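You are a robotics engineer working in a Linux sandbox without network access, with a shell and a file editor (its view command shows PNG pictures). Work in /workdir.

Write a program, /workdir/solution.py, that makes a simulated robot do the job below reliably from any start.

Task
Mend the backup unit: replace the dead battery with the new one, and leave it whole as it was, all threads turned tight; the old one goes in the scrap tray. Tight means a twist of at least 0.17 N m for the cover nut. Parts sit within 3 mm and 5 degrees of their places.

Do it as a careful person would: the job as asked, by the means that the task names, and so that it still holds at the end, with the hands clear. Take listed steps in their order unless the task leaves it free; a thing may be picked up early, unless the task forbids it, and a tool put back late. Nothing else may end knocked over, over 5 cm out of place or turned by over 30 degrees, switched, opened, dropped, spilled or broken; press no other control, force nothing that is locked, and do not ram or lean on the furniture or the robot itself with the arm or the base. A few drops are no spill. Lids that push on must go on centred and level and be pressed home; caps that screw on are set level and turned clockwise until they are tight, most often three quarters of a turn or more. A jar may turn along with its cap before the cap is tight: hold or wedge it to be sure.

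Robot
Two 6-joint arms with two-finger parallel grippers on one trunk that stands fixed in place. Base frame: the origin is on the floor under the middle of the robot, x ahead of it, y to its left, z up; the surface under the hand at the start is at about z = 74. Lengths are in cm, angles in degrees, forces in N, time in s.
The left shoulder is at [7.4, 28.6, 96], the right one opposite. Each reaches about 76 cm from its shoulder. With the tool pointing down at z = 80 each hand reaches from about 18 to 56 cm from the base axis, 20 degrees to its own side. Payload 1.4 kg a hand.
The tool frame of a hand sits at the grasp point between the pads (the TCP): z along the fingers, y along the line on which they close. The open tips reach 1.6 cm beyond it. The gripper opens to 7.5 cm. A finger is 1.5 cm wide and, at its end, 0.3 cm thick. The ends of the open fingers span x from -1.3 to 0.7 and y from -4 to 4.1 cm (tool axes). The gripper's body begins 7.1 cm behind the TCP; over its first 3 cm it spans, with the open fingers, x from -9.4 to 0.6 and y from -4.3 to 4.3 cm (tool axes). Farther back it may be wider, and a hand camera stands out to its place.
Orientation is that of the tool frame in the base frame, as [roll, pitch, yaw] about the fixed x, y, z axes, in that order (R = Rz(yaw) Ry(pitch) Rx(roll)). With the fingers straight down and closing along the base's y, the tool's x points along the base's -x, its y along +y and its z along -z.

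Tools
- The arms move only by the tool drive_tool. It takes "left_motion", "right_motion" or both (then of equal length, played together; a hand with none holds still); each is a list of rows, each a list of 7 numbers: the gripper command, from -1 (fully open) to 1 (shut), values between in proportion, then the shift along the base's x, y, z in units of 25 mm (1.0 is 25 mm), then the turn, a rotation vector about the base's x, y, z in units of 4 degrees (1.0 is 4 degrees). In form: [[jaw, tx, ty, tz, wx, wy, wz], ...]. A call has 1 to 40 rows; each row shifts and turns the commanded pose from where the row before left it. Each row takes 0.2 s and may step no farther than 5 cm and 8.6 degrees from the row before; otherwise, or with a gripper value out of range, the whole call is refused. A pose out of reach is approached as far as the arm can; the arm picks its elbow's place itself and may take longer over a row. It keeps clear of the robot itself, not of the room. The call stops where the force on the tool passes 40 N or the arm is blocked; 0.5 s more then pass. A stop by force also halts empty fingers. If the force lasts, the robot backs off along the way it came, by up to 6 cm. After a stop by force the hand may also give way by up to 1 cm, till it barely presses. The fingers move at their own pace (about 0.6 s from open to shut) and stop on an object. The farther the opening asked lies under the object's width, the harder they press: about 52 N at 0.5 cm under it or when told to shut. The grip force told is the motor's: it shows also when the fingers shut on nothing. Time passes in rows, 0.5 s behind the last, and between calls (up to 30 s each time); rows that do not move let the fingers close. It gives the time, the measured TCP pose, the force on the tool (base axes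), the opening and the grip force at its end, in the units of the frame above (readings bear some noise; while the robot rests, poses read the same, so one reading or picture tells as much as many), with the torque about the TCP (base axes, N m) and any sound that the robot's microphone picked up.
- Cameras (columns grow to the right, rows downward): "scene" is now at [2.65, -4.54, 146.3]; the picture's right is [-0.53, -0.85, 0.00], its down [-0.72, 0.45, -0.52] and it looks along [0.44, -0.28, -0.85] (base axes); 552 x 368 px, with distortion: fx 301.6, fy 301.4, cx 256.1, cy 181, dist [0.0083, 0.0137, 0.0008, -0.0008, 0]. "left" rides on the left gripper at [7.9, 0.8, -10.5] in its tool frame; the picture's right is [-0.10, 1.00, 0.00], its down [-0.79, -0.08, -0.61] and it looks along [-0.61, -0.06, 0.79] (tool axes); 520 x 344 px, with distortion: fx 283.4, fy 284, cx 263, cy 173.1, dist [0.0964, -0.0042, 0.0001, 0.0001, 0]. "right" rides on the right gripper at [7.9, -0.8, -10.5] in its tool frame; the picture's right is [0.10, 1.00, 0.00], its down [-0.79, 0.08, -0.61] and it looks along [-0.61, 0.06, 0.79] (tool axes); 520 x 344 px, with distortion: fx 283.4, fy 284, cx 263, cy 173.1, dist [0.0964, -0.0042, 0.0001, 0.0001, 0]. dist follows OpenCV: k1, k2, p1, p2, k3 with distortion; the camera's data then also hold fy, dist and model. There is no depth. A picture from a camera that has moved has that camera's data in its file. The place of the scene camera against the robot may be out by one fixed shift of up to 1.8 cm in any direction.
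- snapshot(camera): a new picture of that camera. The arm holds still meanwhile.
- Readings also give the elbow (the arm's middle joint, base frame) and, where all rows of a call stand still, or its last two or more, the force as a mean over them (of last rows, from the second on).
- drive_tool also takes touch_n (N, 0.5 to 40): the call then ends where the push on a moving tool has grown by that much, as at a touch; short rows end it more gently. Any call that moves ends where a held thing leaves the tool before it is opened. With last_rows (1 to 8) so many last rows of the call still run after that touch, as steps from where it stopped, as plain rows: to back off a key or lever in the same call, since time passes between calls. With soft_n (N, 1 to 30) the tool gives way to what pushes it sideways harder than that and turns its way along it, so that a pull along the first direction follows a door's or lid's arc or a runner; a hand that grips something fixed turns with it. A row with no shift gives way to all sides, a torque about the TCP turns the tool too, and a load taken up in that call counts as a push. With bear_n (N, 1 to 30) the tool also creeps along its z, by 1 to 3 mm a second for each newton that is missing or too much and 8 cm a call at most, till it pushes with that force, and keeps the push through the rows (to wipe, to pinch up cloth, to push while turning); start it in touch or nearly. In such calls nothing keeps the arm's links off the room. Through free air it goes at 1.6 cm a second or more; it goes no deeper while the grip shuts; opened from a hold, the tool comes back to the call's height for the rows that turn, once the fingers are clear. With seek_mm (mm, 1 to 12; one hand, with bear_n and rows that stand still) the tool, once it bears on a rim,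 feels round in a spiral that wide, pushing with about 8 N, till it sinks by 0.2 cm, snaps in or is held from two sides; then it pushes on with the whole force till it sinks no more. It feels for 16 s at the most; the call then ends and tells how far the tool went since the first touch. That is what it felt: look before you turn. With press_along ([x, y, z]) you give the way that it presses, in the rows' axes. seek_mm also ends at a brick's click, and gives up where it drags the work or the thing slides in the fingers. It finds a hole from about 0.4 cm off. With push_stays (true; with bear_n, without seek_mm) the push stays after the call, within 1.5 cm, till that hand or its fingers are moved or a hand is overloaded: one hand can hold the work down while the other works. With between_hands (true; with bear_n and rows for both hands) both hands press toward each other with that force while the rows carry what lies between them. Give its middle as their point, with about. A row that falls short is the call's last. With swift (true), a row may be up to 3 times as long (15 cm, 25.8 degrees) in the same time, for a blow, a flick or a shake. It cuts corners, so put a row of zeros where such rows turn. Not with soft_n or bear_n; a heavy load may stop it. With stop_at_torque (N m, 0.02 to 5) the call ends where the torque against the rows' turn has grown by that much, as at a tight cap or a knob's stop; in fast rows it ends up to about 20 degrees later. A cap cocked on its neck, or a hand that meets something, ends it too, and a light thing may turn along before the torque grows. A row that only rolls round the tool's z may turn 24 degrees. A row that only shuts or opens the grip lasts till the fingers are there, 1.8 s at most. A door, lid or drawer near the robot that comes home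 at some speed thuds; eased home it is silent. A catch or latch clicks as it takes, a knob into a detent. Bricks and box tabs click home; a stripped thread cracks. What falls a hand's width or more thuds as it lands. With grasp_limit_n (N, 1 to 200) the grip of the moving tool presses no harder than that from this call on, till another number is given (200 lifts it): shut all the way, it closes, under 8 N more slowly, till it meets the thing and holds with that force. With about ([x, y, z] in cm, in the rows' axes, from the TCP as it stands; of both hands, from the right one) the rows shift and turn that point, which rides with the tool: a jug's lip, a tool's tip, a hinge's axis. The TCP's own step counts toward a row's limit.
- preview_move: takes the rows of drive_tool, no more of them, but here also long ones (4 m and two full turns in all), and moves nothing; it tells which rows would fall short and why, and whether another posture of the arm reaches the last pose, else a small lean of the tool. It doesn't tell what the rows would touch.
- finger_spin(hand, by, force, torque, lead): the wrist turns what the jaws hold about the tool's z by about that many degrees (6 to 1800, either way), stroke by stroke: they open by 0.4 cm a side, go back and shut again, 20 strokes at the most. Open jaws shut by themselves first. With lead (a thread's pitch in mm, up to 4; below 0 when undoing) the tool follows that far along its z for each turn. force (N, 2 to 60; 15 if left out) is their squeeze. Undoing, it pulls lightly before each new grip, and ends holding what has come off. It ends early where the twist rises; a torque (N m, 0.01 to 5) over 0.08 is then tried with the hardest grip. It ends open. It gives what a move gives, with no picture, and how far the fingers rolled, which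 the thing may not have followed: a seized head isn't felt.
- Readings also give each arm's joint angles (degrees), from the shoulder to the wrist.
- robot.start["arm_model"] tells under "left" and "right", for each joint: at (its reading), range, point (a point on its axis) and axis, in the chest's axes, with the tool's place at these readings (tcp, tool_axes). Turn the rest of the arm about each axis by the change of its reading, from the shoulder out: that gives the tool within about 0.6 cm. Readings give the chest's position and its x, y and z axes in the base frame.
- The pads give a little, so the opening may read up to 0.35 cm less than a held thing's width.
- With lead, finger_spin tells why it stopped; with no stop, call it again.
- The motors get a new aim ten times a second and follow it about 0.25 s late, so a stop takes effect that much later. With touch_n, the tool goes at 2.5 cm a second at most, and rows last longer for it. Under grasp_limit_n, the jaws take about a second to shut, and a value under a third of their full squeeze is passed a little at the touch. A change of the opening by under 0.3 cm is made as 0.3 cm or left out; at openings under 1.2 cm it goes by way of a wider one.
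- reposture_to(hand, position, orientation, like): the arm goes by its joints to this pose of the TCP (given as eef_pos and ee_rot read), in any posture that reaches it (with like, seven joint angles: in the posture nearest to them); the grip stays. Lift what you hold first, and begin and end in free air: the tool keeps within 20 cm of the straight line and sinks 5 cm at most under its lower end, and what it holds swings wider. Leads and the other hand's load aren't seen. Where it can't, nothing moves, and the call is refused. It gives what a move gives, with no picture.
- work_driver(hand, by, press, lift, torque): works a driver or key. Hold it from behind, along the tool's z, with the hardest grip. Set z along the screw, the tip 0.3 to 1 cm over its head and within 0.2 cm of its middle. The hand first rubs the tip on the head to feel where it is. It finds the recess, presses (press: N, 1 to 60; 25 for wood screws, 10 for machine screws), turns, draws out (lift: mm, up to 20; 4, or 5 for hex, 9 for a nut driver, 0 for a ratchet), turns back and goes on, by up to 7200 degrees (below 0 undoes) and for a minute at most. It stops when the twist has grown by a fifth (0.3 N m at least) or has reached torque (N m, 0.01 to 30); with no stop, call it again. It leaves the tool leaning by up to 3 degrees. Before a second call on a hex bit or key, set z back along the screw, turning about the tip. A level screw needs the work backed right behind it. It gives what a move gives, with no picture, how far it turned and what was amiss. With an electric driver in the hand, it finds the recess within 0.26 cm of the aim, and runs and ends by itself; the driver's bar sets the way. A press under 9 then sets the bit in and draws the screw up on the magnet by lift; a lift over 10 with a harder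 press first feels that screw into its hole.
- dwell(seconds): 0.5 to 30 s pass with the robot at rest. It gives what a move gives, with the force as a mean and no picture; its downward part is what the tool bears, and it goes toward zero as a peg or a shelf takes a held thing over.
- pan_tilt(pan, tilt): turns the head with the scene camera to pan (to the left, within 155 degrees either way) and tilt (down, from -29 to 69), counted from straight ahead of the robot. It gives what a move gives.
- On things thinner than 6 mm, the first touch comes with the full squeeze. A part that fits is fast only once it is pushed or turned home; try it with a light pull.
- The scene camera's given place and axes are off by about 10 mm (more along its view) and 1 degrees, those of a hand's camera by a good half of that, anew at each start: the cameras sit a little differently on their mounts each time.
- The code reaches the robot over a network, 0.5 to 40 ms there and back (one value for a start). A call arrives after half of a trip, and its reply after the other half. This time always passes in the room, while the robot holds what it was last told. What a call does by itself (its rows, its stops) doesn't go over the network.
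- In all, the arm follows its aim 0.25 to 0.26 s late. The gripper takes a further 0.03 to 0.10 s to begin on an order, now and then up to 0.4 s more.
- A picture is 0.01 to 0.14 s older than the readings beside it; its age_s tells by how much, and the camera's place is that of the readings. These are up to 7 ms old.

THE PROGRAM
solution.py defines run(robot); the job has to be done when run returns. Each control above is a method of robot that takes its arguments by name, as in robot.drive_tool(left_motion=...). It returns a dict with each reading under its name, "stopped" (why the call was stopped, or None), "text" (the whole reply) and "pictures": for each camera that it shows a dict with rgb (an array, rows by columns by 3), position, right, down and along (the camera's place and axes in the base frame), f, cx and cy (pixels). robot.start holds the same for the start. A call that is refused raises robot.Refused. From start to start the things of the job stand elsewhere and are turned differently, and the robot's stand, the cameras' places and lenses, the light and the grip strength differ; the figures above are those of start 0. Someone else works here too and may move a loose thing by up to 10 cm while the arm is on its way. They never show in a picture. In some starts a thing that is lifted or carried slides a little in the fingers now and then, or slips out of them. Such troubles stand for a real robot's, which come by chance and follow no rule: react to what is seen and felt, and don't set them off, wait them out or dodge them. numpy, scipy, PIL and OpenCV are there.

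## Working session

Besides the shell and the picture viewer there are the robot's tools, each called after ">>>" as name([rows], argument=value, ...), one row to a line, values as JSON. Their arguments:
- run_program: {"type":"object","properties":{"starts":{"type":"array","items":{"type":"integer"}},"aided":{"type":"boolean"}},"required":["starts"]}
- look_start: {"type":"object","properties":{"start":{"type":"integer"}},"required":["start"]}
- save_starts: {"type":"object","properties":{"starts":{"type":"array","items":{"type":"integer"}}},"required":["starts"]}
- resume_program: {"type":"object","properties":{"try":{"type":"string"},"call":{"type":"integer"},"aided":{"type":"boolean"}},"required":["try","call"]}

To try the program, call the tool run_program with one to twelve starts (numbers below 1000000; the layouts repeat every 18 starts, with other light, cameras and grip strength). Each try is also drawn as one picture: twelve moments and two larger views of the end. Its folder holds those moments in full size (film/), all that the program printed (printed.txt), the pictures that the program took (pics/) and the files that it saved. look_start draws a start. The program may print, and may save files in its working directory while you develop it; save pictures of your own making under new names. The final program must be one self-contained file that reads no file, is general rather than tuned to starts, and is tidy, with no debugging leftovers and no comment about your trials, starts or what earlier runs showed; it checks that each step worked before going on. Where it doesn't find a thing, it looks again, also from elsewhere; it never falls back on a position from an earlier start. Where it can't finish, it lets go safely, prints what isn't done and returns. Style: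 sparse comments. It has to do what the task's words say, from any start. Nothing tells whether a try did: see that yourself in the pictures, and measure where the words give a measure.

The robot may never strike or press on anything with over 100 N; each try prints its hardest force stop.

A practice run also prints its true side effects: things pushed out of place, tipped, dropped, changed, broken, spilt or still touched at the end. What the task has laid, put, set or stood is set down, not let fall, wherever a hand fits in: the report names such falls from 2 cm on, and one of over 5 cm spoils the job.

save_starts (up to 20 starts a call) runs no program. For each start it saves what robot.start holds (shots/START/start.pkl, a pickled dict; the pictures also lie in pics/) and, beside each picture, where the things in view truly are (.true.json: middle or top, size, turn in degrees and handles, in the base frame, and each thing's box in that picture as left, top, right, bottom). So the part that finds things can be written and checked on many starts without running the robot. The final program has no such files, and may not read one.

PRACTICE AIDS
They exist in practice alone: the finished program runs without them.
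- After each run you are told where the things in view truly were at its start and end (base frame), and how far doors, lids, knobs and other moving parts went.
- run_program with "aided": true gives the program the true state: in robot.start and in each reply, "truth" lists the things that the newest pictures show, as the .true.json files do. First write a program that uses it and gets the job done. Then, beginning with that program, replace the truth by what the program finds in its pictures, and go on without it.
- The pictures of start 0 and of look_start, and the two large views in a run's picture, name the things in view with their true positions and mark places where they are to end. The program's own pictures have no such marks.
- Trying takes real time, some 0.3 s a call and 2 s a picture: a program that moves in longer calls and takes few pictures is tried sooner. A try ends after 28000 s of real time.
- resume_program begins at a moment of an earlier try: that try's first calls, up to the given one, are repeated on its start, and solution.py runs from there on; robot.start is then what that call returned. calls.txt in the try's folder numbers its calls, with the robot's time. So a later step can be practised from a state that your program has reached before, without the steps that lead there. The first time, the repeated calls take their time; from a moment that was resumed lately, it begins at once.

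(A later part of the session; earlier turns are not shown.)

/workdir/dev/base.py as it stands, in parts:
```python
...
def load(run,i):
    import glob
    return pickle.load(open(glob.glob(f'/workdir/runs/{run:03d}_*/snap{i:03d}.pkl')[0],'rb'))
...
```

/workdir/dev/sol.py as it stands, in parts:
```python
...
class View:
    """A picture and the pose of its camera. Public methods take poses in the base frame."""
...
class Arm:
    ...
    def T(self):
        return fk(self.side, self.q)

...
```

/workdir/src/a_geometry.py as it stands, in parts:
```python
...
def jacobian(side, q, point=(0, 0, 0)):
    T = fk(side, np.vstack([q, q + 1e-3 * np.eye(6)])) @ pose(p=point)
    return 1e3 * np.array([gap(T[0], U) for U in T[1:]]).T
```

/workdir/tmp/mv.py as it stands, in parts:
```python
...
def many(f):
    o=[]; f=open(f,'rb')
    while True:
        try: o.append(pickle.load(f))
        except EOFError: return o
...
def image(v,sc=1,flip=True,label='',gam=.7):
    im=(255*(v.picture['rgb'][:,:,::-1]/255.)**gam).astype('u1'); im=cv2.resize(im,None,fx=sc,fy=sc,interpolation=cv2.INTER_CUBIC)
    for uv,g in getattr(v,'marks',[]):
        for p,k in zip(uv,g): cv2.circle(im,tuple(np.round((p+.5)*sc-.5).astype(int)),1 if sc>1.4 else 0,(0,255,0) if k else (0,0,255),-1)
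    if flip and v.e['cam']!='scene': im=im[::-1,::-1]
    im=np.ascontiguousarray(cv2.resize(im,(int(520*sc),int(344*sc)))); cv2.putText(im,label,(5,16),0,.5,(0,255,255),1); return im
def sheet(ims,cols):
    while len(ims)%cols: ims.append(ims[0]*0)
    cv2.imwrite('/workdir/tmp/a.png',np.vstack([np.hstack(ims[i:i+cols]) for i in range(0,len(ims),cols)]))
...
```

```bash
cd /workdir && cat src/e_ground.py src/f_arm.py dev/hooks.py
```

```text
# ---------------------------------------------------------------- the ground and what stands on it

CELL = 0.5
XS, YS = np.arange(0, 115, CELL), np.arange(-85, 85, CELL)
SURFACE_TINTS = [((-0.21, -0.14), 0.08), ((0.04, -0.07), 0.06), ((0.21, -0.39), 0.085)]  # log red, blue over green


def cells(P):
    return (np.round((P[..., 0] - XS[0]) / CELL).astype(int).clip(0, len(XS) - 1),
            np.round((P[..., 1] - YS[0]) / CELL).astype(int).clip(0, len(YS) - 1))


def paint(layer, points, value):
    cv2.fillConvexPoly(layer, cv2.convexHull(np.transpose(cells(points)[::-1]).astype('i4')), float(value))


def grown(layer, radius):
    size = 2 * round(radius / CELL) + 1
    return cv2.dilate(layer, cv2.getStructuringElement(cv2.MORPH_ELLIPSE, (size, size)))


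def depth_in(mask):
    return cv2.distanceTransform(mask.astype('u1'), cv2.DIST_L2, 5) * CELL


def heights(placed):
    layer = np.zeros((len(XS), len(YS)), 'f4')
    for corners in sorted((b for shape, T in placed for b in apply(T, shape.blocks())), key=lambda b: b[:, 2].max()):
        paint(layer, corners, corners[:, 2].max() - TABLE)
    return layer


def closed(mask, radius):
    return depth_in(depth_in(~mask) <= radius) > radius


def bare_ground(view, placed, own):
    """Where the picture shows bare table top, and how high the unknown things behind it may be."""
    def covered(points):
        eye, layer = view.camera[:3, 3], np.zeros(shown.shape, 'u1')
        for P in points:
            paint(layer, np.vstack([P[P[:, 2] < TABLE + 12], eye + (P - eye) * (eye[2] - TABLE) / (eye[2] - P[:, 2:])]), 1)
        return grown(layer, 1.5) > 0

    colour, shown = view.flat(XS, YS, TABLE)
    colour = cv2.GaussianBlur(colour, (0, 0), 0.8)
    shown &= ~covered(own)
    known = covered([apply(T, shape.blocks().reshape(-1, 3)) for shape, T in placed])
    plain = (norm(np.dstack(np.gradient(colour, axis=(0, 1)))) < 0.08) & shown & ~known
    tint = cv2.GaussianBlur(colour[..., ::2] - colour[..., 1:2], (0, 0), 1.5)

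    def surfaces(cast):
        mat, bench, wood = (plain & (norm(tint - cast - t) < spread) for t, spread in SURFACE_TINTS)
        return mat, bench & (colour[..., 1] > np.percentile(colour[shown, 1], 95) - 0.5), wood

    steps = np.arange(-0.1, 0.11, 0.025)
    mat, bench, wood = max(map(surfaces, np.transpose(combos(steps, steps))),
                           key=lambda s: 2 * s[0].sum() + s[1].sum() + s[2].sum())
    # Paper looks like the bench: keep only wide stretches, and keep off the rim of what lies behind them.
    bench, wood = (~closed(~(closed(m, 1.1) | known), 3.4) for m in (bench, wood))
    bare = closed(mat | bench | wood | known, 2.1)
    labels = cv2.connectedComponents(bare.astype('u1'))[1]
    bare &= np.isin(labels, labels[known])
    if (bare & ~known).sum() * CELL ** 2 < 500:
        raise Trouble('the bench is not seen')
    grid = np.stack(np.meshgrid(XS, YS, indexing='ij'), -1)
    behind = np.any([bare[cells(grid * k)] for k in np.arange(0.3, 0.95, 0.02)], 0)
    clutter = behind & shown & ~bare
    clutter |= bench & ~known & (depth_in(depth_in(clutter) < 3) < 6.5)
    return bare & ~clutter, np.minimum(1.4 * depth_in(clutter), 27)


def hand_points():
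    """Points on the outside of the gripper's body, the camera and the wrist, in tool axes."""
    body = np.transpose(combos(np.linspace(-9.4, 0.6, 6), np.linspace(-4.3, 4.3, 5), (-7.1, -10)))
    camera = np.transpose(combos((6.3, 7.9, 9.5), (-2.2, 0, 2.2), (-10, -13)))
    bracket = np.transpose(combos((2, 4), (-1.5, 1.5), (-12,)))
    angle, z = combos(np.radians(range(0, 360, 45)), (-14, -18, -22, -26))
    return np.vstack([body, camera, bracket, np.c_[4.5 * np.cos(angle) - 4.4, 4.5 * np.sin(angle), z]])


def finger_points(width):
    return np.array([a + u * (b - a) for side in (-1, 1) for v in [finger(side, width)]
                     for a, b in zip(v[:6], v[1:7]) for u in (0, 0.35, 0.7)])


def hand_with_fingers(width):
    return np.vstack([HAND, finger_points(width)])


def clearance(layer, T, points):
    """Least height of the points, carried by each pose T, over the layer."""
    P = apply(T.astype('f4'), points)
    return (P[..., 2] - TABLE - layer[cells(P)]).min(-1)


HAND = hand_points()


# ---------------------------------------------------------------- the arms

FRICTION = np.array([0.27, 0.85, 0.6, 0.6, 0.58, 0.45])  # how far a joint trails its command
STIFFNESS = np.array([140, 140, 140, 17, 17, 17.0])  # N cm per degree


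class Link:
    """The robot and its latest readings."""

    def __init__(self, robot):
        self.robot, self.readings = robot, dict(robot.start)
        note_call(robot.start); DEV['calls'] = 0  #DEV

    def call(self, name, **arguments):
        reply = getattr(self.robot, name)(**arguments)
        self.readings.update(reply)
        note_call(reply)  #DEV
        return reply


class Arm:
    """A soft arm. Joint angles and poses are calibrated ones; commands allow for friction and load."""

    def __init__(self, link, name):
        self.link, self.name, self.side = link, name, 1 if name == 'left' else -1
        self.offset, self.mount, self.weight, self.jaw = np.zeros(6), None, 0.0, -1.0
        self.lag = np.c_[np.zeros(6), FRICTION]  # per joint: steady error, friction
        self.doubt = np.tile(np.diag([0.3, 0.15]) ** 2, (6, 1, 1))
        self.heading = np.zeros(6)
        self._read()
        self.aim, self.aim_q = fk(self.side, self.raw), self.raw

    def reading(self, key):
        return np.array(self.link.readings[f'{self.name}_{key}'])

    def _read(self):
        q, scale = np.delete(self.reading('joint angles'), 2), np.repeat([200, 33], 3)
        T = pose(Rotation.from_euler('xyz', self.reading('ee_rot'), degrees=True).as_matrix(), self.reading('eef_pos'))
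        J = scale[:, None] * jacobian(self.side, q)
        self.raw = q + np.linalg.solve(J.T @ J + 1100 * np.eye(6), J.T @ (scale * gap(fk(self.side, q), T)))

    @property
    def q(self):
        return self.raw + self.offset

    @property
    def T(self):
        return fk(self.side, self.q)

    @property
    def width(self):
        return float(self.reading('width'))

    def room(self, T):
        return slack(ik(self.side, T) - self.offset)

    def _send(self, aims, **options):
        rows = []
        for T in aims:
            for U in between(self.aim, T, *((14, 25.5) if options.get('swift') else (4.9, 8.5))):
                rows.append([self.jaw, *(gap(self.aim, U) / np.repeat([2.5, 4], 3)).tolist()])
                self.aim = U
        for i in range(0, len(rows), 40):
            reply = self.link.call('drive_tool', **{self.name + '_motion': rows[i:i + 40]}, **options)
            self._read()
            keep('moves', (DEV['calls'], self.name, self.raw, self.aim_q, self.reading('contact_force'), self.reading('torque'), self.width, self.weight, reply['stopped']))  #DEV
            if reply['stopped']:
                log('STOPPED', reply['stopped'])  #DEV
                self.aim, self.aim_q = fk(self.side, self.raw), self.raw
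                return False
        return True

    def follow(self, path, free=True, push=0.0, opening=None, **options):
        """Goes through joint angles, pushing down with that force if met. Free moves teach the lag."""
        start = at = self.q
        aims, moved = [], np.zeros(6, bool)
        if opening is not None:
            self.jaw, aims = float(np.clip(1 - opening / 3.75, -1, 1)), [self.aim]
        for q in path:
            go = np.abs(q - at) > 0.06
            self.heading, at, moved = np.where(go, np.sign(q - at), self.heading), np.where(go, q, at), moved | go
            self.aim_q = np.where(go, q - self.offset - self.lag[:, 0] + self.heading * self.lag[:, 1], self.aim_q)
            sag = (self.weight - push) * np.degrees(jacobian(self.side, q)[2]) / STIFFNESS
            aims.append(fk(self.side, self.aim_q + sag))
        if not self._send(aims, **options):
            return False
        if free and not push:
            self._learn(self.q - start, at - start, moved)
        return True

    def _learn(self, gone, asked, moved):
        self.doubt += np.diag([0.3, 0.15]) ** 2 * min(np.abs(gone).max() / 25, 1)
        for j in np.flatnonzero(moved):
            H = np.array([1, -self.heading[j]])
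            miss = self.raw[j] - self.aim_q[j] - H @ self.lag[j]
            stuck = gone[j] * self.heading[j] < 0.04 and abs(asked[j]) < 0.5
            if not (stuck and miss * self.heading[j] > 0):
                K = self.doubt[j] @ H / (H @ self.doubt[j] @ H + 0.12 ** 2)
                self.lag[j] += K * miss
                self.doubt[j] -= np.outer(K, H @ self.doubt[j])
        self.lag[:, 1] = self.lag[:, 1].clip(0.4 * FRICTION, 2 * FRICTION)

    def line(self, T, step=2.5, **options):
        path = ik(self.side, np.array(between(self.T, T, step, 6)))
        if slack(path[-1]) < -4:
            raise Trouble(f'the {self.name} arm does not reach')
        return self.follow(path, **options)

    def nudge(self, T, point=(0, 0, 0), tolerance=(0.05, 0.05, 0.1, 0.6, 0.6, 0.4), **options):
        """A fine step towards T with those joints that are worth unsticking."""
        J = jacobian(self.side, self.q, point) / np.array(tolerance)[:, None]
        miss = gap(self.T @ pose(p=point), T @ pose(p=point)) / tolerance

        def step(use):
            dq = np.linalg.lstsq(J * use, miss, rcond=None)[0]
            return dq * (np.abs(dq) > 0.07)

        def cost(dq):
            scatter = (dq != 0) * np.where(np.sign(dq) == self.heading, 0.05, 0.12) * (0.4 + FRICTION)
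            return ((J @ dq - miss) ** 2).sum() + ((J * scatter) ** 2).sum()

        return self.follow([self.q + min(map(step, itertools.product((0, 1), repeat=6)), key=cost)], **options)

    def grip(self, opening, **options):
        self.follow([], free=False, opening=opening, **options)

    def look(self):
        view = View(self.link.call('snapshot', camera=self.name)['pictures'][self.name])
        if self.mount is None:
            match = view.fit_fingers(self.width, inv(view.camera) @ fk(self.side, self.raw))
            log('mount', match.fit, untwist(inv(inv(view.camera) @ fk(self.side, self.raw)) @ match.T))  #DEV
            self.mount = match.T
        view.camera = self.T @ inv(self.mount)
        view.hide_fingers(self.width, self.mount)
        keep_view(view, self.name, self.link.readings, mount=self.mount, raw=self.raw, offset=self.offset, heading=self.heading)  #DEV
        return view


import pickle, os, time, numpy as np
np.set_printoptions(precision=2, suppress=True, linewidth=200)
DEV=dict(n=0, calls=0, clock=0, truth=None, f=None)
def log(*a):
    if DEV['f'] is None: DEV['f']=open('log.txt','a')
    print('%d %.0f'%(DEV['calls'],DEV['clock']), *[('%.2f'%x if isinstance(x,(float,np.floating)) else x) for x in a], file=DEV['f'], flush=True)
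def keep(name, obj):
    with open(name+'.pkl','ab') as f: pickle.dump(obj,f)
def note_call(r):
    DEV['calls']+=1; DEV['clock']=r.get('clock',DEV['clock']); DEV['truth']=r.get('truth',DEV['truth'])
def keep_view(v, cam, r, **k):
    pickle.dump(dict(cam=cam,pic=v.picture,camera=v.camera,hidden=np.packbits(v.hidden),truth=DEV['truth'],r={a:b for a,b in r.items() if a not in('pictures','truth','text','arm_model')},**k),open('snap%03d.pkl'%DEV['n'],'wb'))
    log('snap',DEV['n'],cam); DEV['n']+=1
```

```bash
cd /workdir && cat src/g_plan.py; cat tmp/t6.py; cat dev/lay.py
```

```text
# ---------------------------------------------------------------- planning

HOVER = 4.0


class Leg:
    """One carry: which arm takes the thing how, and where it puts it."""

    def __init__(self, arm, grip, start, target, final, cost):
        self.arm, self.grip, self.start, self.target, self.final, self.cost = arm, grip, start, target, final, cost

    def claim(self, thing):
        """Points that the hand and the thing take up at either end."""
        corners = thing.shape.blocks().reshape(-1, 3)
        floor = np.transpose(combos(*np.linspace(corners.min(0), corners.max(0), 7).T[:2], [0]))
        points = np.vstack([apply(self.grip.T, hand_with_fingers(self.grip.opening)), floor])
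        return np.vstack([apply(self.start, points), apply(self.target, points)])


class Terrain:
    """What a hand that moves one thing has to keep clear of, and where the thing may be put."""

    def __init__(self, bare, clutter, placed, claims=()):
        built = heights(placed)
        layer = np.maximum(built, clutter)
        self.wide, self.tight = grown(layer, 1.5), grown(layer, 0.5)
        self.bare = bare & (built == 0)
        self.ceiling = np.full(layer.shape, 50, 'f4')
        for P in claims:
            np.minimum.at(self.ceiling, cells(P), P[:, 2] - TABLE)
        self.ceiling = -grown(-self.ceiling, 2.5)

    def effort(self, arm, T, opening, lift, inside=False):
        """The cost of each tool pose T; infinite where it or the lift from it is out of reach or blocked."""
        room = np.minimum(arm.room(T), arm.room(raised(T, lift)))
        cost = np.where(room > 3, 25 / np.maximum(room, 3), np.inf)
        k = np.flatnonzero(room > 3)
        clear = clearance(self.wide, T[k], HAND)
        cost[k] += np.where(clear > 0.9, 1 / np.maximum(clear, 0.9), np.inf)
        if not inside:
            cost[k[clearance(self.tight, T[k], finger_points(opening + 1)) < 0.1]] = np.inf
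        return cost

    def spots(self, thing):
        """Poses in which the thing can lie on bare table, and their costs."""
        corners = apply(thing.rest, thing.shape.blocks().reshape(-1, 3))
        low, high = corners.min(0), corners.max(0)
        x, y = combos(*(np.linspace(a, b, int((b - a) / 2) + 2) for a, b in zip(low[:2], high[:2])))
        margin = depth_in(self.bare & (self.ceiling > high[2] + 1))
        i, j = 3 * np.array(np.nonzero(margin[:156:3, ::3] > 1.8))
        k, yaw = combos(np.arange(len(i)), np.arange(0, 360, 15))
        T = standing(XS[i[k]], YS[j[k]], yaw)
        least = margin[cells(apply(T.astype('f4'), np.c_[x, y, 0 * x]))].min(1)
        return T[least > 1.8] @ thing.rest, 6 / least[least > 1.8].clip(0, 6)


def tray_spots(tray):
    x, y, yaw = combos(np.arange(-4, 4.1), np.arange(-6, 6.1), np.arange(0, 360, 10))
    T = standing(x, y, yaw, 0.4)
    margin = ([7.2, 9.2] - np.abs(apply(T, DEAD.blocks()[0])[..., :2])).min((1, 2))
    return tray @ T[margin > 1], 4 / margin[margin > 1]


def plan_route(arms, terrain, thing, goals, goal_costs, seated, relay=True, held=None):
    """The cheapest carries that bring the thing to one of the goals, by way of the table if need be.

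    With held = (arm, grip) the thing is in that hand already."""
    def efforts(ways, places, inside):
        return np.array([terrain.effort(arm, places @ grip.T, grip.opening, thing.lift if inside else HOVER, inside)
                         for arm, grip in ways])

    ways = [(arm, grip) for arm in arms for grip in thing.grips]
    extra = np.array([grip.cost for _, grip in ways])
    first, first_cost = ([held], np.zeros(1)) if held else (ways, efforts(ways, thing.T[None], thing.inside)[:, 0] + extra)
    first, first_cost = list(itertools.compress(first, first_cost < np.inf)), first_cost[first_cost < np.inf, None]
    if not first or not len(goals):
        return []
    cost = first_cost + efforts(first, goals, seated) + goal_costs
    i, goal = np.unravel_index(cost.argmin(), cost.shape)
    best, least = [Leg(*first[i], thing.T, goals[goal], True, cost[i, goal])], cost[i, goal]
    if relay and least > 7:
        spots, spot_costs = terrain.spots(thing)
        if len(spots):
            table, first_table = efforts(ways, spots, False), efforts(first, spots, False)
            ends, onward, stages = goals, efforts(ways, goals, seated) + goal_costs, []
            for _ in range(2):
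                total = table + (onward.min(1) + extra + 3)[:, None]
                stages.insert(0, (total.argmin(0), onward.argmin(1), ends))
                value = total.min(0) + spot_costs
                cost = first_cost + first_table + value
                i, spot = np.unravel_index(cost.argmin(), cost.shape)
                if cost[i, spot] < least:
                    least = cost[i, spot]
                    best = [Leg(*first[i], thing.T, spots[spot], False, least)]
                    for way_at, end_of, places in stages:
                        way = way_at[spot]
                        spot = end_of[way]
                        best.append(Leg(*ways[way], best[-1].target, places[spot], places is goals, least))
                ends, onward = spots, table + value
    return best if least < np.inf else []


def dragged(T, point, move):
    """Where standing poses T get to when that point of each is dragged by move."""
    for _ in range(8):
        r = (T[:, :3, :3] @ point)[:, :2]
        arm = np.c_[-r[:, 1], r[:, 0]]
        turn = (arm * move).sum(1) / 8 / (8 + (r * r).sum(1))
        x, y = (T[:, :2, 3] + move / 8 - turn[:, None] * arm).T
        T = standing(x, y, yaw_of(T) + np.degrees(turn))
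    return T


def plan_drag(arms, terrain, without, battery):
    """A sweep of the shut fingers against one corner that brings a battery better within reach."""
    def ease(T):
        rooms = np.array([a.room(T @ g.T) - 2 * g.cost for a in arms for g in battery.grips if g.lean > 35])
        return rooms.max(0).clip(-99, 16)

    best, least = None, -ease(battery.T[None])[0] - 0.5
    margin = depth_in(without.bare)
    for arm, corner in itertools.product(arms, DEAD.blocks()[0, ::2]):
        place = apply(battery.T, corner)
        turn, lean, roll, z, side, length = combos(np.arange(-50, 51, 10), (40, 50, 56, 62, 68, 74), (-90, -45, 0, 45, 90),
                                                   (3.6, 4.4), (-1, 1), (3, 4.5, 6))
        yaw = bearing(place - shoulder(arm.side)) + turn
        R, ahead, across = down(yaw, lean) @ rz(roll), rz(yaw)[:, :, 0], side[:, None] * rz(yaw)[:, :, 1]
        flank = (apply(pose(R), [[0.6, 0.6, 0], [0.6, -0.6, 0], [-1.7, 0, 0]]) * across[:, None]).sum(2).max(1)
        start = pose(R, place + z[:, None] * UP + 0.2 * ahead - (flank[:, None] + 1.3) * across)
        move = length[:, None] * unit(across - 0.4 * ahead)
        end = pose(p=1.3 * across + move) @ start
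        cost = terrain.effort(arm, start, 0, HOVER) + without.effort(arm, end, 0, HOVER) + 9 * (flank > 1.1)
        k = np.flatnonzero(cost < np.inf)
        if not len(k):
            continue
        cost = cost[k] + without.effort(arm, pose(R[k], (start + end)[k, :3, 3] / 2), 0, HOVER)
        after = dragged(np.repeat(battery.T[None], len(k), 0), corner, move[k, :2])
        cost = 0.2 * cost - ease(after) + 99 * (margin[cells(apply(after, DEAD.blocks()[0]))].min(1) < 0.7)
        if cost.min() < least + 2:
            i = cost.argmin()
            best, least = (arm, start[k[i]], end[k[i]], after[i]), cost[i] - 2
    return best


class Stroke:
    """How an arm works a nut: its grip, and the tool's yaws at either end of a stroke."""

    def __init__(self, arm, grip, low, high, cost):
        self.arm, self.grip, self.low, self.high, self.cost = arm, grip, low, high, cost

    def tool(self, nut_pose, yaw):
        return nut_pose @ pose(rz(yaw)) @ self.grip.T


def plan_stroke(arms, terrain, nut, seat):
    found, yaws = [], np.arange(-360, 360, 5)
    for arm, grip in itertools.product(arms, nut.grips):
        T = seat @ pose(rz(yaws)) @ grip.T
        good = np.isfinite(terrain.effort(arm, T, grip.opening, nut.lift, True)) & (arm.room(T) > 8)
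        runs = np.split(np.arange(len(yaws)), np.flatnonzero(~good))
        run = max((r[good[r]] for r in runs), key=len)
        if len(run) > 8:
            trim = max(0, len(run) - 43) // 2
            low, high = yaws[run[trim]], yaws[run[-1 - trim]]
            found.append(Stroke(arm, grip, low, high, 600 / (high - low) + abs(grip.lean - 15) / 20))
    if not found:
        raise Trouble(f'no arm can turn the {nut.name}')
    return min(found, key=lambda s: s.cost)


from mv import *
from lay import LAY
class A:
    def __init__(s,n): s.name=n; s.side=1 if n=='left' else -1; s.offset=np.zeros(6)
    room=Arm.room
arms=[A('left'),A('right')]
def view(st):
    if st in (0,1,3,6,7,9,13,16): return snap(f'20:{st}:3')
    if st in (2,5,8,10,11,14,15,17): return View(pickle.load(open(f'/workdir/runs/006_start{st}/snap005.pkl','rb'))['pic'])
def fmt(route):
    o=[]
    for l in route:
        g=l.grip; o.append('%s x%.1f lean%.0f ->(%.0f,%.0f,%.0f) c%.1f'%(l.arm.name[0],g.T[0,3],g.lean,*l.target[:2,3],yaw_of(l.target),l.cost))
    return ' ; '.join(o) or 'NONE'
for st in map(int,sys.argv[1:]):
    v=view(st); U,N,Tr=(standing(*p) for p in LAY[st])
    T,s=v.search(CLOSED,U[:2,3],5); v.camera[:3,3]-=T[:3,3]-U[:3,3]
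    bare,cl=bare_ground(v,[(CLOSED,U),(NEW,N),(TRAY,Tr)],[np.array([[x,s*y,z] for x in (14,34) for y in (38,47) for z in (101,125)],float) for s in (1,-1)])
    t=time.time(); print('==',st)
    th=make_battery('n',NEW); th.T=N; th.inside=False
    for k in range(5):
        r=plan_route(arms,Terrain(bare,cl,[(CASE,U),(TRAY,Tr)]),th,(U@th.seat)[None],np.zeros(1),True)
        print('  new',fmt(r),'t%.0f'%(time.time()-t), r and r[0].arm.room(th.T@r[0].grip.T).round())
        if r: break
        d=plan_drag(arms,Terrain(bare,cl,[(CLOSED,U),(TRAY,Tr),(NEW,th.T)]),Terrain(bare,cl,[(CLOSED,U),(TRAY,Tr)]),th)
        if d is None: print('  no drag'); break
        a,A_,B_,th.T=d; print('  drag',a.name,A_[:3,3],B_[:3,3],ik(a.side,A_).round(),'->',th.T[:2,3],yaw_of(th.T).round())
from base import *
LAY={0:((49.4,-6.7,-157),(31.5,-49.3,148),(14.4,-50.8,-140)),1:((49.9,37.2,-91),(58.3,1.0,-102),(50.8,-18.9,-72)),2:((50.8,20.7,-62),(56.7,1.4,-100),(41.3,-10.6,-83)),
3:((52.1,17.9,-73),(70.9,-13.6,-85),(50.9,-23.6,-93)),4:((41.5,34.4,-62),(56.4,.7,-168),(40.5,-16.5,-88)),5:((49.9,29.5,-61),(70.7,-4.6,-3),(53.2,-22.2,-122)),
6:((55.4,23.2,-117),(71.9,-11.1,-25),(52.9,-24.1,-107)),7:((49.1,10.2,-73),(73.8,11.2,-47),(70.2,-6.9,-34)),8:((53,13.8,-66),(59.2,-5.5,-91),(44.8,-17.2,-86)),
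9:((47.5,28.3,-134),(66.1,-9.1,-129),(60.4,-26.3,-84)),10:((53.8,20.4,-148),(59.6,.3,-72),(42.3,-15.9,-84)),11:((42.2,29.3,-112),(54.7,-5,151),(47.3,-23.1,-67)),
12:((48,23.2,-36),(59.6,-4.9,-94),(50.7,-20.4,-96)),13:((50.9,18.8,-74),(68.5,.2,-119),(60,-21.7,-92)),14:((55.3,17.8,-112),(73,-1.5,-92),(63.1,-17.1,-88)),
15:((46.5,18.6,-97),(69.4,9.7,-44),(66.8,-13,-50)),16:((48.7,30.8,-122),(63.7,-7.1,-77),(47.1,-17.4,-99)),17:((52.5,19.7,-72),(71.9,-8.2,147),(53.6,-26.1,-88))}
def P(x,z=74): return pose(Rz(x[2]),[x[0],x[1],z])
```

```bash
cd /workdir && cat tmp/x1.py tmp/x2.py tmp/t4.py tmp/mv.py; ls runs | tail -30; ls runs/021_start3 runs/022_start* | head -50; df -h /workdir /tmp; du -sh runs; rm -f tmp/V*.pkl tmp/cov.pkl
```

```text
def swing(arm, q):
    a = arm.q; n = int(np.abs(q - a).max() / 6) + 2
    arm.follow([a + (q - a) * u for u in np.arange(1, n + 1) / n])
def viewpoints(arm, target, distances, layer):
    yaw, lean, d = combos(np.arange(-180, 180, 15), (-10, 0, 10, 20, 30, 40, 50), distances)
    R = down(yaw, lean)
    T = pose(R, target - d[:, None] * (R @ [-0.25, 0, 0.97]))
    q = ik(arm.side, T)
    good = (slack(q) > 8) & (clearance(layer, T, np.vstack([HAND, finger_points(7.5)])) > 4)
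    return q[good], d[good], lean[good]
def run(robot):
    link = Link(robot); L, R = Link, None
    L, R = Arm(link, 'left'), Arm(link, 'right')
    home = {a: ik(a.side, pose(down(55 * a.side), [19, 48 * a.side, 104])) for a in (L, R)}
    for a in (L, R):
        a.grip(5.5); a.look(); swing(a, home[a]); a.grip(7.5)
    def glance(pan, tilt):
        link.call('pan_tilt', pan=pan, tilt=tilt)
        v = View(link.call('snapshot', camera='scene')['pictures']['scene']); keep_view(v, 'scene', link.readings); return v
    v = glance(float(link.readings['head pan, tilt'][0]), 55.)
    U, s = v.search(CLOSED, np.array([50., 15]), 30)
    v = glance(float(np.degrees(np.arctan2(U[1, 3], U[0, 3]))) - 10, 55.)
    from lay import LAY

    lay = min(LAY.values(), key=lambda l: norm(np.array(l[0][:2]) - U[:2, 3]) + abs(l[0][2] - yaw_of(U)) / 3)
    placed = [(CLOSED, U), (NEW, standing(*lay[1])), (TRAY, standing(*lay[2]))]
    layer = grown(np.maximum(heights(placed), bare_ground(v, placed, [])[1]), 2)
    for a in (L, R):
        q, d, lean = viewpoints(a, apply(U, [0, 0, 8.8]), (7, 10, 14, 18, 24, 30, 36), layer)
        k = d <= d.min() + 8; q = q[k]; d = d[k]
        sel = [np.argmin(np.abs(q[:, 5]) + d)]
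        for i in range(8 if a is L else 4): sel.append(np.min([norm((q - q[j]) * [1, 1, 1, 1, 1, .6]) for j in sel], 0).argmax())
        for i in sel:
            up = np.array([0, -8, 0, 0, 0, 0]); swing(a, a.q + up); swing(a, q[i] + up); swing(a, q[i]); v = a.look(); U2, s = v.search(CLOSED, U[:2, 3], 5, yaws=yaw_of(U) + np.array([-6, 0, 6]))
            m = v.track(CLOSED, U2, (2, 2, 2, 6, 6, 6)); m = v.track(CLOSED, m.T, (2, 2, 2, 6, 6, 6))
            log('view', a.name, a.q.round(), d[i], s, m.fit, untwist(inv(standing(*lay[0])) @ m.T))
            keep('obs', (a.name, a.raw, inv(a.T) @ m.T, m.fit, a.heading, standing(*lay[0])))
        if a is R:
            for sh, P in placed[1:]:
                q, d, lean = viewpoints(a, apply(P, [0, 0, 4]), (7, 10, 14, 18, 24), layer)
                i = np.argmin(d + np.abs(q[:, 5]) / 20); swing(a, a.q + up); swing(a, q[i] + up); swing(a, q[i]); a.look()
        swing(a, a.q + up); swing(a, home[a])
def run(robot):
    link = Link(robot)
    a = Arm(link, 'left')
    def go(dq, n, still=0, **k):
        q0 = a.raw; t = link.readings['clock']; a.aim = fk(1, q0)
        a._send([fk(1, q0 + np.array(dq) * u) for u in list(np.arange(1, n + 1) / n) + [1] * still], **k)
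        print(dq, n, still, k, (a.raw - q0).round(1), '%.1f' % (link.readings['clock'] - t))
    go([-60,0,0,0,0,0], 10); go([50,0,0,0,0,0], 8, 6); go([-50,0,0,0,0,0], 12); go([50,0,0,0,0,0], 7, swift=True)
    go([0,-32,0,0,0,0], 5); go([0,32,0,0,0,0], 5)
    go([0,0,-32,0,0,0], 5); go([0,0,32,0,0,0], 5)
    go([0,0,0,-48,0,0], 6); go([0,0,0,48,0,0], 6)
    go([0,0,0,0,-48,0], 6); go([0,0,0,0,48,0], 6)
    go([0,0,0,0,0,-96], 12); go([0,0,0,0,0,96], 12)
    go([0,30,-40,10,0,0], 6); go([0,-30,40,-10,0,0], 6); go([0,30,-40,10,0,0], 4, swift=True); go([0,-30,40,-10,0,0], 4, swift=True)
import sys,glob; sys.path.insert(0,'/workdir/dev')
from sol import *
def many(f):
    o=[]; f=open(f,'rb')
    while True:
        try: o.append(pickle.load(f))
        except EOFError: return o
if __name__=='__main__':
  for st in [0,1,3,6,7,9,13,16]:
    O=many(f'runs/020_start{st}/obs.pkl')
    for h,side in (('left',1),('right',-1)):
        o=[x for x in O if x[0]==h and x[3]>.6]
        if len(o)<3: continue
        def res(x): return np.array([untwist(inv(standing(*x[6:9])@pose(p=[0,0,8.8]))@fk(side,a[1]+x[:6])@a[2]@pose(p=[0,0,8.8])) for a in o])
        x0=np.r_[np.zeros(6),o[0][5][:2,3],yaw_of(o[0][5])]
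        r=least_squares(lambda x:np.r_[(res(x)/[.15,.15,.15,.4,.4,.4]).ravel(),x[:6]/2],x0)
        print(st,h,len(o),'off',r.x[:6],'U',r.x[6:]-x0[6:],'rms0',np.sqrt((res(x0)**2).mean(0)),'rms',np.sqrt((res(r.x)**2).mean(0)))
  M=sum([many(f'runs/020_start{st}/moves.pkl') for st in [0,1,3,6,7,9,13,16]],[])
  X=[];Y=[]
  for c,h,raw,aim,F,Tq,w,wt,stp in M:
    J=jacobian(1 if h=='left' else -1,raw); tau=np.degrees(J[:3].T@F)+100*J[3:].T@Tq; X.append(aim-raw); Y.append(tau)
  X=np.array(X);Y=np.array(Y)
  for j in range(6): print(j,np.polyfit(X[:,j],Y[:,j],1),np.corrcoef(X[:,j],Y[:,j])[0,1].round(2),np.percentile(np.abs(X[:,j]),[25,50,75,95]))
import sys,glob; sys.path.insert(0,'/workdir/dev')
from sol import *
def many(f):
    o=[]; f=open(f,'rb')
    while True:
        try: o.append(pickle.load(f))
        except EOFError: return o
def snap(a):
    r,s,i=map(int,a.split(':')); e=pickle.load(open(f'/workdir/runs/{r:03d}_start{s}/snap{i:03d}.pkl','rb'))
    v=View(e['pic']); v.camera=e['camera']; v.hidden=np.unpackbits(e['hidden'])[:v.hidden.size].reshape(v.hidden.shape)>0; v.e=e
    return v
def image(v,sc=1,flip=True,label='',gam=.7):
    im=(255*(v.picture['rgb'][:,:,::-1]/255.)**gam).astype('u1'); im=cv2.resize(im,None,fx=sc,fy=sc,interpolation=cv2.INTER_CUBIC)
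    for uv,g in getattr(v,'marks',[]):
        for p,k in zip(uv,g): cv2.circle(im,tuple(np.round((p+.5)*sc-.5).astype(int)),1 if sc>1.4 else 0,(0,255,0) if k else (0,0,255),-1)
    if flip and v.e['cam']!='scene': im=im[::-1,::-1]
    im=np.ascontiguousarray(cv2.resize(im,(int(520*sc),int(344*sc)))); cv2.putText(im,label,(5,16),0,.5,(0,255,255),1); return im
def sheet(ims,cols):
    while len(ims)%cols: ims.append(ims[0]*0)
    cv2.imwrite('/workdir/tmp/a.png',np.vstack([np.hstack(ims[i:i+cols]) for i in range(0,len(ims),cols)]))
if __name__=='__main__':
    sheet([image(snap(a),float(sys.argv[2]),label=a) for a in sys.argv[3:]],int(sys.argv[1]))
006_start5
006_start7
006_start8
007_start1
007_start3
008_start1
008_start3
009_start4
010_start4
011_start4
012_start4
013_start4
014_start4
015_start4
016_start4
017_start4
018_start4
019_start12
019_start4
019_start8
020_start0
020_start1
020_start13
020_start16
020_start3
020_start6
020_start7
020_start9
021_start3
022_start3
runs/021_start3:
calls.txt
film
film.png
moves.pkl
pics
printed.txt
solution.py

runs/022_start3:
calls.txt
film
film.png
moves.pkl
pics
printed.txt
solution.py
Filesystem      Size  Used Avail Use% Mounted on
/dev/vda        252G  2.5G   79G   4% /
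/dev/vda        252G  2.5G   79G   4% /
516M	runs
```

View /workdir/start0/pics/000_scene.png

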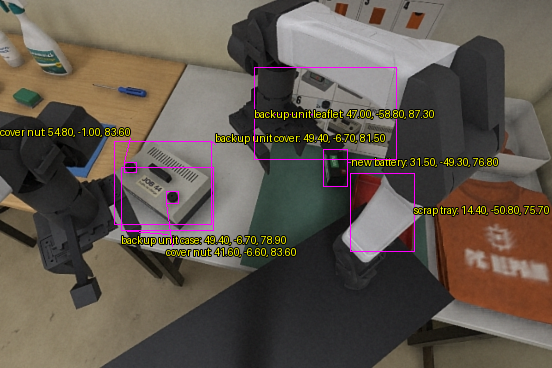

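```bash
cd /workdir && python tmp/mv.py 3 1.1 20:0:3 20:1:3 20:3:3 20:7:3 20:9:3 20:13:3 && cp tmp/a.png tmp/b.png; python - <<'E'
import sys; sys.path.insert(0,'/workdir/tmp')
from mv import *
ims=[]
for st in (2,5,8,14,15,17):
    e=pickle.load(open(f'/workdir/runs/006_start{st}/snap005.pkl','rb')); v=View(e['pic']); v.e={'cam':'scene'}; ims.append(image(v,1.1,label=str(st)))
sheet(ims,3)
E
cat runs/022_start3/calls.txt | head; cat runs/020_start3/log.txt | head -60
```

```text
1 2.6 s drive_tool
2 5.9 s drive_tool
3 8.9 s drive_tool
4 10.8 s drive_tool
5 12.3 s drive_tool
6 13.9 s drive_tool
7 15.7 s drive_tool
8 17.2 s drive_tool
9 19.0 s drive_tool
10 20.7 s drive_tool
2 1 mount 0.91 [ 0.59  0.37 -0.18  0.43  0.77 -0.23]
2 1 snap 0 left
6 6 mount 0.90 [ 0.76 -0.24  0.08  0.51 -0.21 -0.06]
6 6 snap 1 right
10 12 snap 2 scene
12 14 snap 3 scene
16 21 snap 4 left
16 21 view left [13. 45. 58. 69. 90. -3.] 10 0.82 0.93 [ 0.31 -0.02 -0.01 -0.03 -0.43  2.62]
20 28 snap 5 left
20 28 view left [ 13.  -3. 145. -10.  89.  -2.] 14 0.78 0.91 [ 0.18  0.11  0.11 -0.8  -1.76  2.2 ]
24 34 snap 6 left
24 34 view left [-12.  20. 108.  31.  44. -62.] 14 0.69 0.91 [-0.05 -0.16 -0.06 -1.68 -0.4   1.99]
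28 42 snap 7 left
28 42 view left [ 38.  21. 107.  29. 136.  58.] 14 0.77 0.60 [ 0.11  0.36 -0.05  0.48  0.2   8.7 ]
32 48 snap 8 left
32 48 view left [ 7. 50. 51. 77. 80. 96.] 7 0.73 0.96 [-0.07  0.08 -0.06 -0.46  0.05  2.85]
36 58 snap 9 left
36 58 view left [ -2.  35.  70.  68.  60. -76.] 14 0.71 0.94 [-0.08 -0.12 -0.1  -1.21  0.02  2.55]
40 64 snap 10 left
40 64 view left [ 14.  10. 108.  31.  90.  -1.] 14 0.80 0.94 [ 0.2   0.15  0.02 -0.45 -1.2   2.69]
44 71 snap 11 left
44 71 view left [ 30.  35.  68.  68. 119.  73.] 14 0.81 0.96 [ 0.41  0.2   0.03  0.78 -1.34  2.47]
48 80 snap 12 left
48 80 view left [ 11.  49.  47.  79.  81. -63.] 10 0.77 0.94 [-0.12 -0.02 -0.11 -0.29 -0.03  2.88]
54 94 snap 13 right
54 94 view right [40. 37. 93.  3. 90. -5.] 14 0.39 0.27 [   1.74    1.85    0.2     0.53   -3.16 -179.29]
58 99 snap 14 right
58 99 view right [ 53.  66.  16.  56. 121.  34.] 14 0.19 0.14 [ 4.09  4.15 -0.08 -1.98 -2.01  8.26]
62 102 snap 15 right
62 102 view right [ 52.  60.  19.  54. 119.  35.] 14 0.00 0 [-0.41  6.7   0.    0.    0.    6.62]
66 105 snap 16 right
```

View /workdir/tmp/b.png

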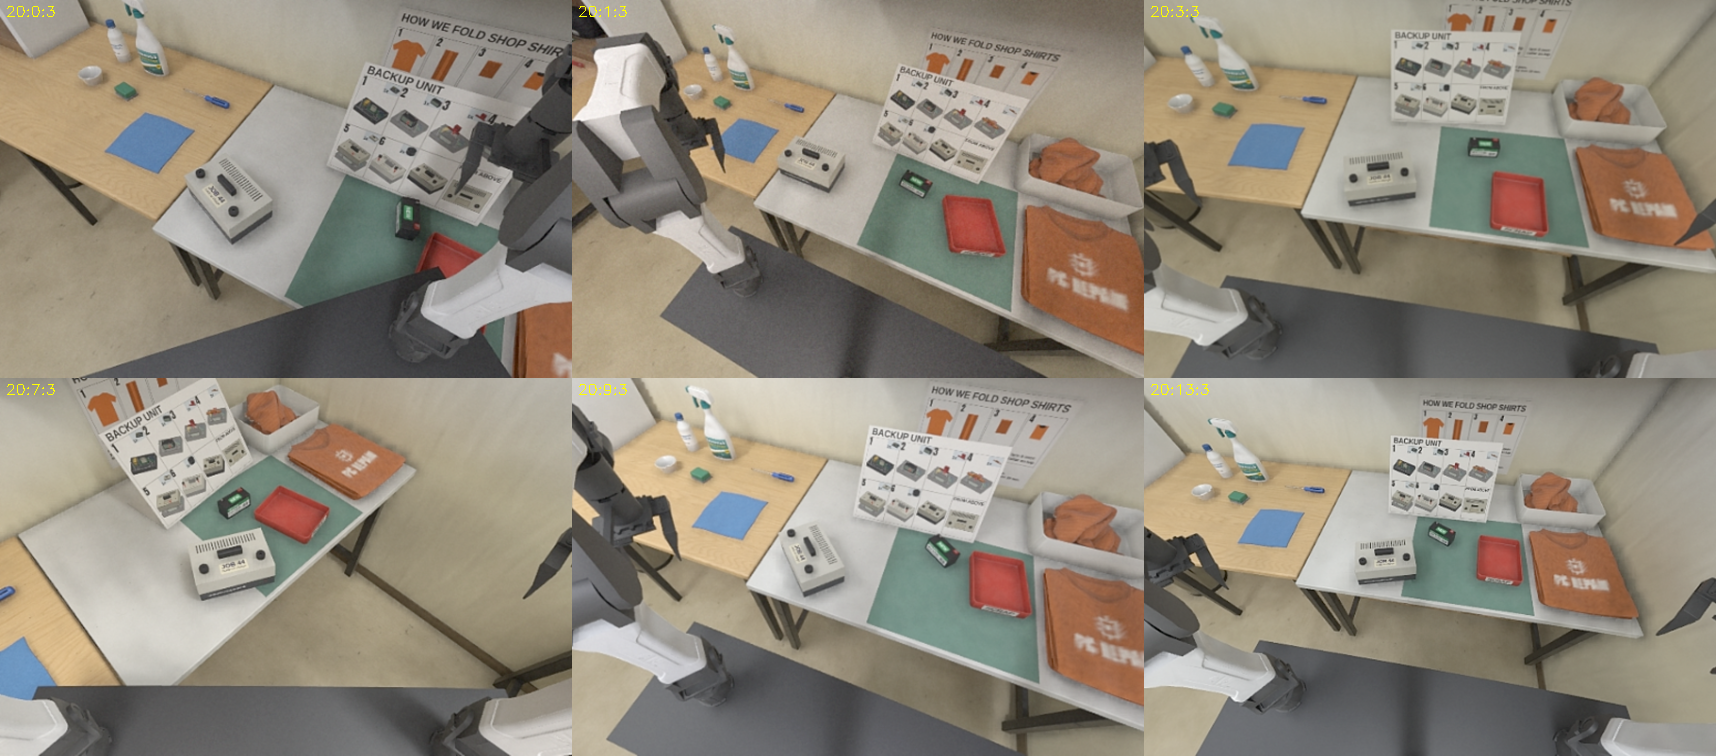

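View /workdir/tmp/a.png

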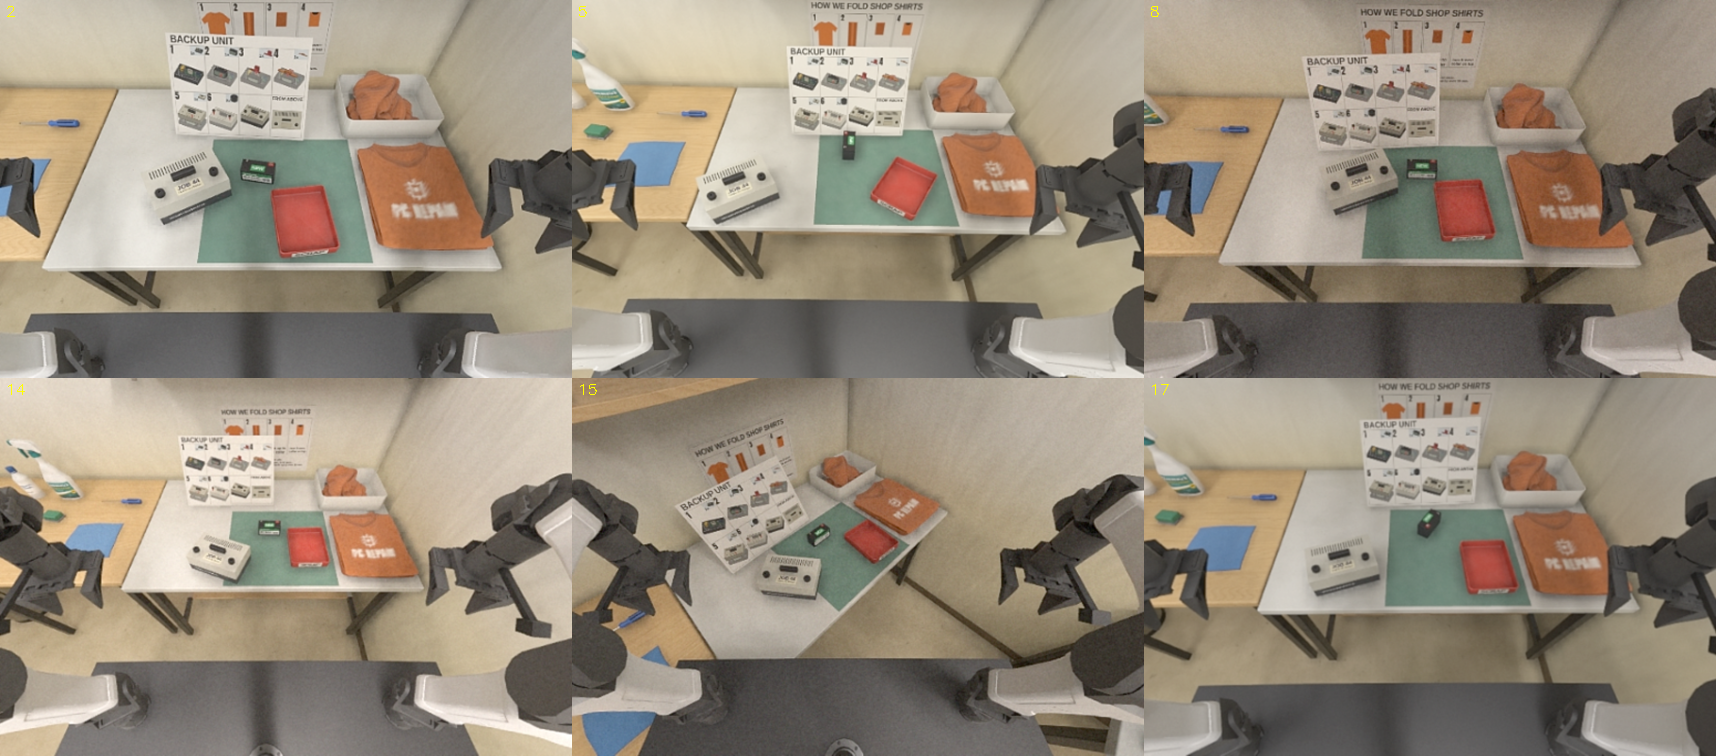

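```bash
cd /workdir && cat > tmp/t7.py <<'E'
from mv import *
M=[]
for st in [0,1,3,6,7,9,13,16]: M+=[(st,)+m for m in many(f'/workdir/runs/020_start{st}/moves.pkl')]
X=[];Y=[];S=[]
for st,c,h,raw,aim,F,Tq,w,wt,stp in M:
    J=jacobian(1 if h=='left' else -1,raw); tau=np.degrees(J[:3].T@F)+100*J[3:].T@Tq; X.append(aim-raw); Y.append(tau); S.append(st)
X=np.array(X);Y=np.array(Y);S=np.array(S)
ok=np.abs(X).max(1)<2
print(len(X),ok.sum())
for j in range(6):
    p=np.polyfit(X[ok,j],Y[ok,j],1); print(j,p,np.corrcoef(X[ok,j],Y[ok,j])[0,1].round(2),np.std(Y[ok,j]-np.polyval(p,X[ok,j])),np.percentile(np.abs(X[ok,j]),[25,50,75,95]))
for st in [0,1,3,6,7,9,13,16]:
    k=ok&(S==st); print(st,k.sum(),[np.polyfit(X[k,j],Y[k,j],1).round(0).tolist() for j in range(6)])
print(np.c_[X,Y][S==7][:30])
E
cd tmp && python t7.py; cat ../runs/021_start3/printed.txt | head -30
```

```text
445 16
0 [-66.61  -2.75] -0.22 14.465035874649084 [0.02 0.05 0.06 0.08]
1 [-128.57    5.21] -0.09 12.755729278325596 [0.   0.01 0.01 0.02]
2 [-210.05    4.48] -0.18 13.237274269542857 [0.01 0.01 0.01 0.02]
3 [88.21 -1.45] 0.11 13.39392717257345 [0.01 0.01 0.03 0.05]
4 [24.03  1.59] 0.12 8.745801417437226 [0.01 0.03 0.05 0.09]
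5 [-17.56  -0.06] -0.13 3.166558239216652 [0.01 0.02 0.03 0.04]
0 2 [[53.0, -13.0], [318.0, -18.0], [-4635.0, -44.0], [1287.0, -9.0], [-51.0, 3.0], [403.0, -7.0]]
1 2 [[-69.0, -9.0], [600.0, 3.0], [255.0, 9.0], [-579.0, 16.0], [26.0, 2.0], [-34.0, 2.0]]
3 2 [[49.0, 3.0], [-578.0, 6.0], [-6802.0, 51.0], [-25.0, -12.0], [-11.0, -4.0], [-54.0, 2.0]]
6 2 [[698.0, -36.0], [9606.0, 39.0], [-584.0, 13.0], [761307.0, -3820.0], [864.0, -5.0], [-129.0, 2.0]]
7 2 [[-22.0, -19.0], [232.0, 7.0], [-1140.0, 13.0], [895.0, -4.0], [43.0, 11.0], [10.0, -3.0]]
9 2 [[140.0, 1.0], [-1736.0, 40.0], [791.0, 30.0], [-66.0, 9.0], [-288.0, 7.0], [-520.0, 3.0]]
13 2 [[145.0, -9.0], [80909.0, 412.0], [827302.0, -5049.0], [621.0, -25.0], [-139.0, 2.0], [113.0, -2.0]]
16 2 [[74.0, 32.0], [4700.0, 26.0], [23.0, 15.0], [3464.0, -4.0], [-25.0, -18.0], [-31.0, 4.0]]
[[   0.06    0.01   -0.01    0.02    0.05    0.03  -20.62    8.36   19.79   10.44   13.46   -2.99]
 [  -8.7    -0.78   -1.09    2.88   -0.25   -3.37   10.56  -22.45  -70.78  -46.27   -7.12    6.05]
 [  -8.71   -0.77   -1.12    2.81   -0.35   -3.38   19.91  -14.62 -111.32  -94.29  -17.45    9.7 ]
 [   0.02   -0.01    0.01    0.01    0.     -0.04  -19.81    5.66    5.64    0.76   11.57   -3.66]
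 [ -13.61   -2.99    1.16    3.19    0.07   -5.16    1.09  -42.45 -135.93  -89.65   -8.16   10.23]
 [ -13.65   -2.88    1.04    3.17   -0.03   -5.24   25.03  -20.75 -140.86 -114.28  -22.23   10.39]
 [  -9.17   -0.5    -1.62    2.63   -0.78   -3.52   -9.81   25.84   -2.54  -44.44    7.31   -3.42]
 [  -1.3   -13.41   23.2    -8.55   -0.58    3.64   20.76  133.81  241.65  284.23   -4.28   25.66]
 [  -0.86  -10.66   15.16   -5.59    0.23    4.88  -30.66  -81.43 -219.19 -209.04   10.72  -16.76]
 [  -1.09  -10.69   13.86   -4.36    0.29    4.59    1.61   -4.33 -153.67 -185.89   -2.79   -4.9 ]
 [  -2.68  -10.93    5.13    5.57   -2.36    4.03   10.8    25.15   61.92   29.78   -1.65    6.13]
 [  -2.69   -8.02    4.86    4.3    -2.11    3.44    9.93   37.91  167.35   88.74   -1.49    7.11]
 [  -2.62  -10.14    4.57    5.32   -1.89    3.75  -42.57   24.35   -2.16   -6.35   17.79   -5.31]
 [   1.84   -6.89    7.85    2.19    1.02    8.76 -128.07  101.02  226.81  145.55   16.02  -32.64]
 [   1.71   -6.46    9.6    -0.08    0.39    8.42    8.2   -64.87  -92.83  -41.16   11.59    0.72]
 [   1.8    -8.47    8.46    0.95    0.5     8.3   206.36  -33.12 -257.93 -189.83  -50.41   25.59]
 [  -3.07   -5.96    4.74    2.86   -1.54    1.1    -4.11    7.33  -30.05  -18.18   10.87    6.36]
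 [  -2.94   -4.14    4.72    3.05   -0.04    1.14   48.18   36.88   77.95   43.71  -10.77   10.43]
 [  -2.92   -5.93    4.65    3.13    0.04    1.72   -4.09   14.6   -29.59  -34.07    6.89   -8.6 ]
 [  -0.77  -14.05   23.25   -8.79    0.06    4.81 -104.64  -67.6  -160.45 -183.      2.04   30.33]
 [  -0.79  -11.56   16.91   -6.33   -0.15    4.56  -91.47 -146.71 -321.93 -280.83   -4.53   44.25]
 [  -0.86  -11.68   16.13   -5.52   -0.23    4.56 -127.32  -82.61 -239.22 -224.1    12.97   41.16]
 [  -0.79   -8.49    6.07    1.73    0.06    4.28  -17.7   -52.88 -262.32 -180.08    7.41   10.24]
 [  -0.81   -6.64    5.92    1.83   -0.25    5.2   -25.9    91.88  232.89  146.09   13.92  -14.84]
 [  -0.76   -7.9     5.53    2.04   -0.23    5.02   -2.79  -65.19 -223.24 -147.39    2.27    1.46]
 [  -1.98   -6.89    9.87   -0.92   -0.3     2.81   99.83   48.71  135.4   132.02  -17.27   30.94]
 [  -1.98   -7.87   13.91   -4.1     0.91    3.17   30.52   58.05  119.44  109.09   -7.68   25.44]
 [  -1.9    -8.51   10.5    -2.1     0.41    3.18  -71.06 -159.99 -359.95 -318.3    -1.89  -45.34]
 [   0.63   -9.67    6.57    2.69    0.66    6.4    26.47  -13.28 -156.86  -83.71  -26.32    0.17]
 [   0.79   -7.45    5.55    3.71   -0.25    6.86  -56.89   45.25  140.56   75.97   29.47  -15.66]]
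left 55 22 104 every row is in reach
left 70 30 104 every row is in reach
left 90 30 104 every row is in reach
left 55 40 90 every row is in reach
left 0 18 104 every row is in reach
left -60 30 104 left hand would fall short: row 1 (row 1: the arm would meet the other arm; short by 7.2 cm and 18.0 degrees; no clear posture reaches the last pose from here; it does with the tool turned by [7.0, -1
left -75 45 95 left hand would fall short: row 1 (row 1: the arm would meet the other arm; short by 28.7 cm and 53.0 degrees; no clear posture reaches the last pose from here; it does with the tool turned by [-14.0,
left 45 50 85 every row is in reach
right 55 22 104 every row is in reach
right 70 30 104 every row is in reach
right 90 30 104 right hand would fall short: row 1 (row 1: joint 4 at its end (1 is at the shoulder); short by 33.7 cm and 51.0 degrees; another posture of the arm reaches the last pose)
right 55 40 90 every row is in reach
right 0 18 104 every row is in reach
right -60 30 104 every row is in reach
right -75 45 95 every row is in reach
right 45 50 85 every row is in reach
[-37.61   2.73  89.65  87.22  90.03   8.09] []
```

>>> save_starts(starts=[32,50])

```text
shots/32: start.pkl, pics/000_scene.true.json, pics/000_right.true.json, pics/000_left.true.json
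shots/50: start.pkl, pics/000_scene.true.json, pics/000_right.true.json, pics/000_left.true.json
```

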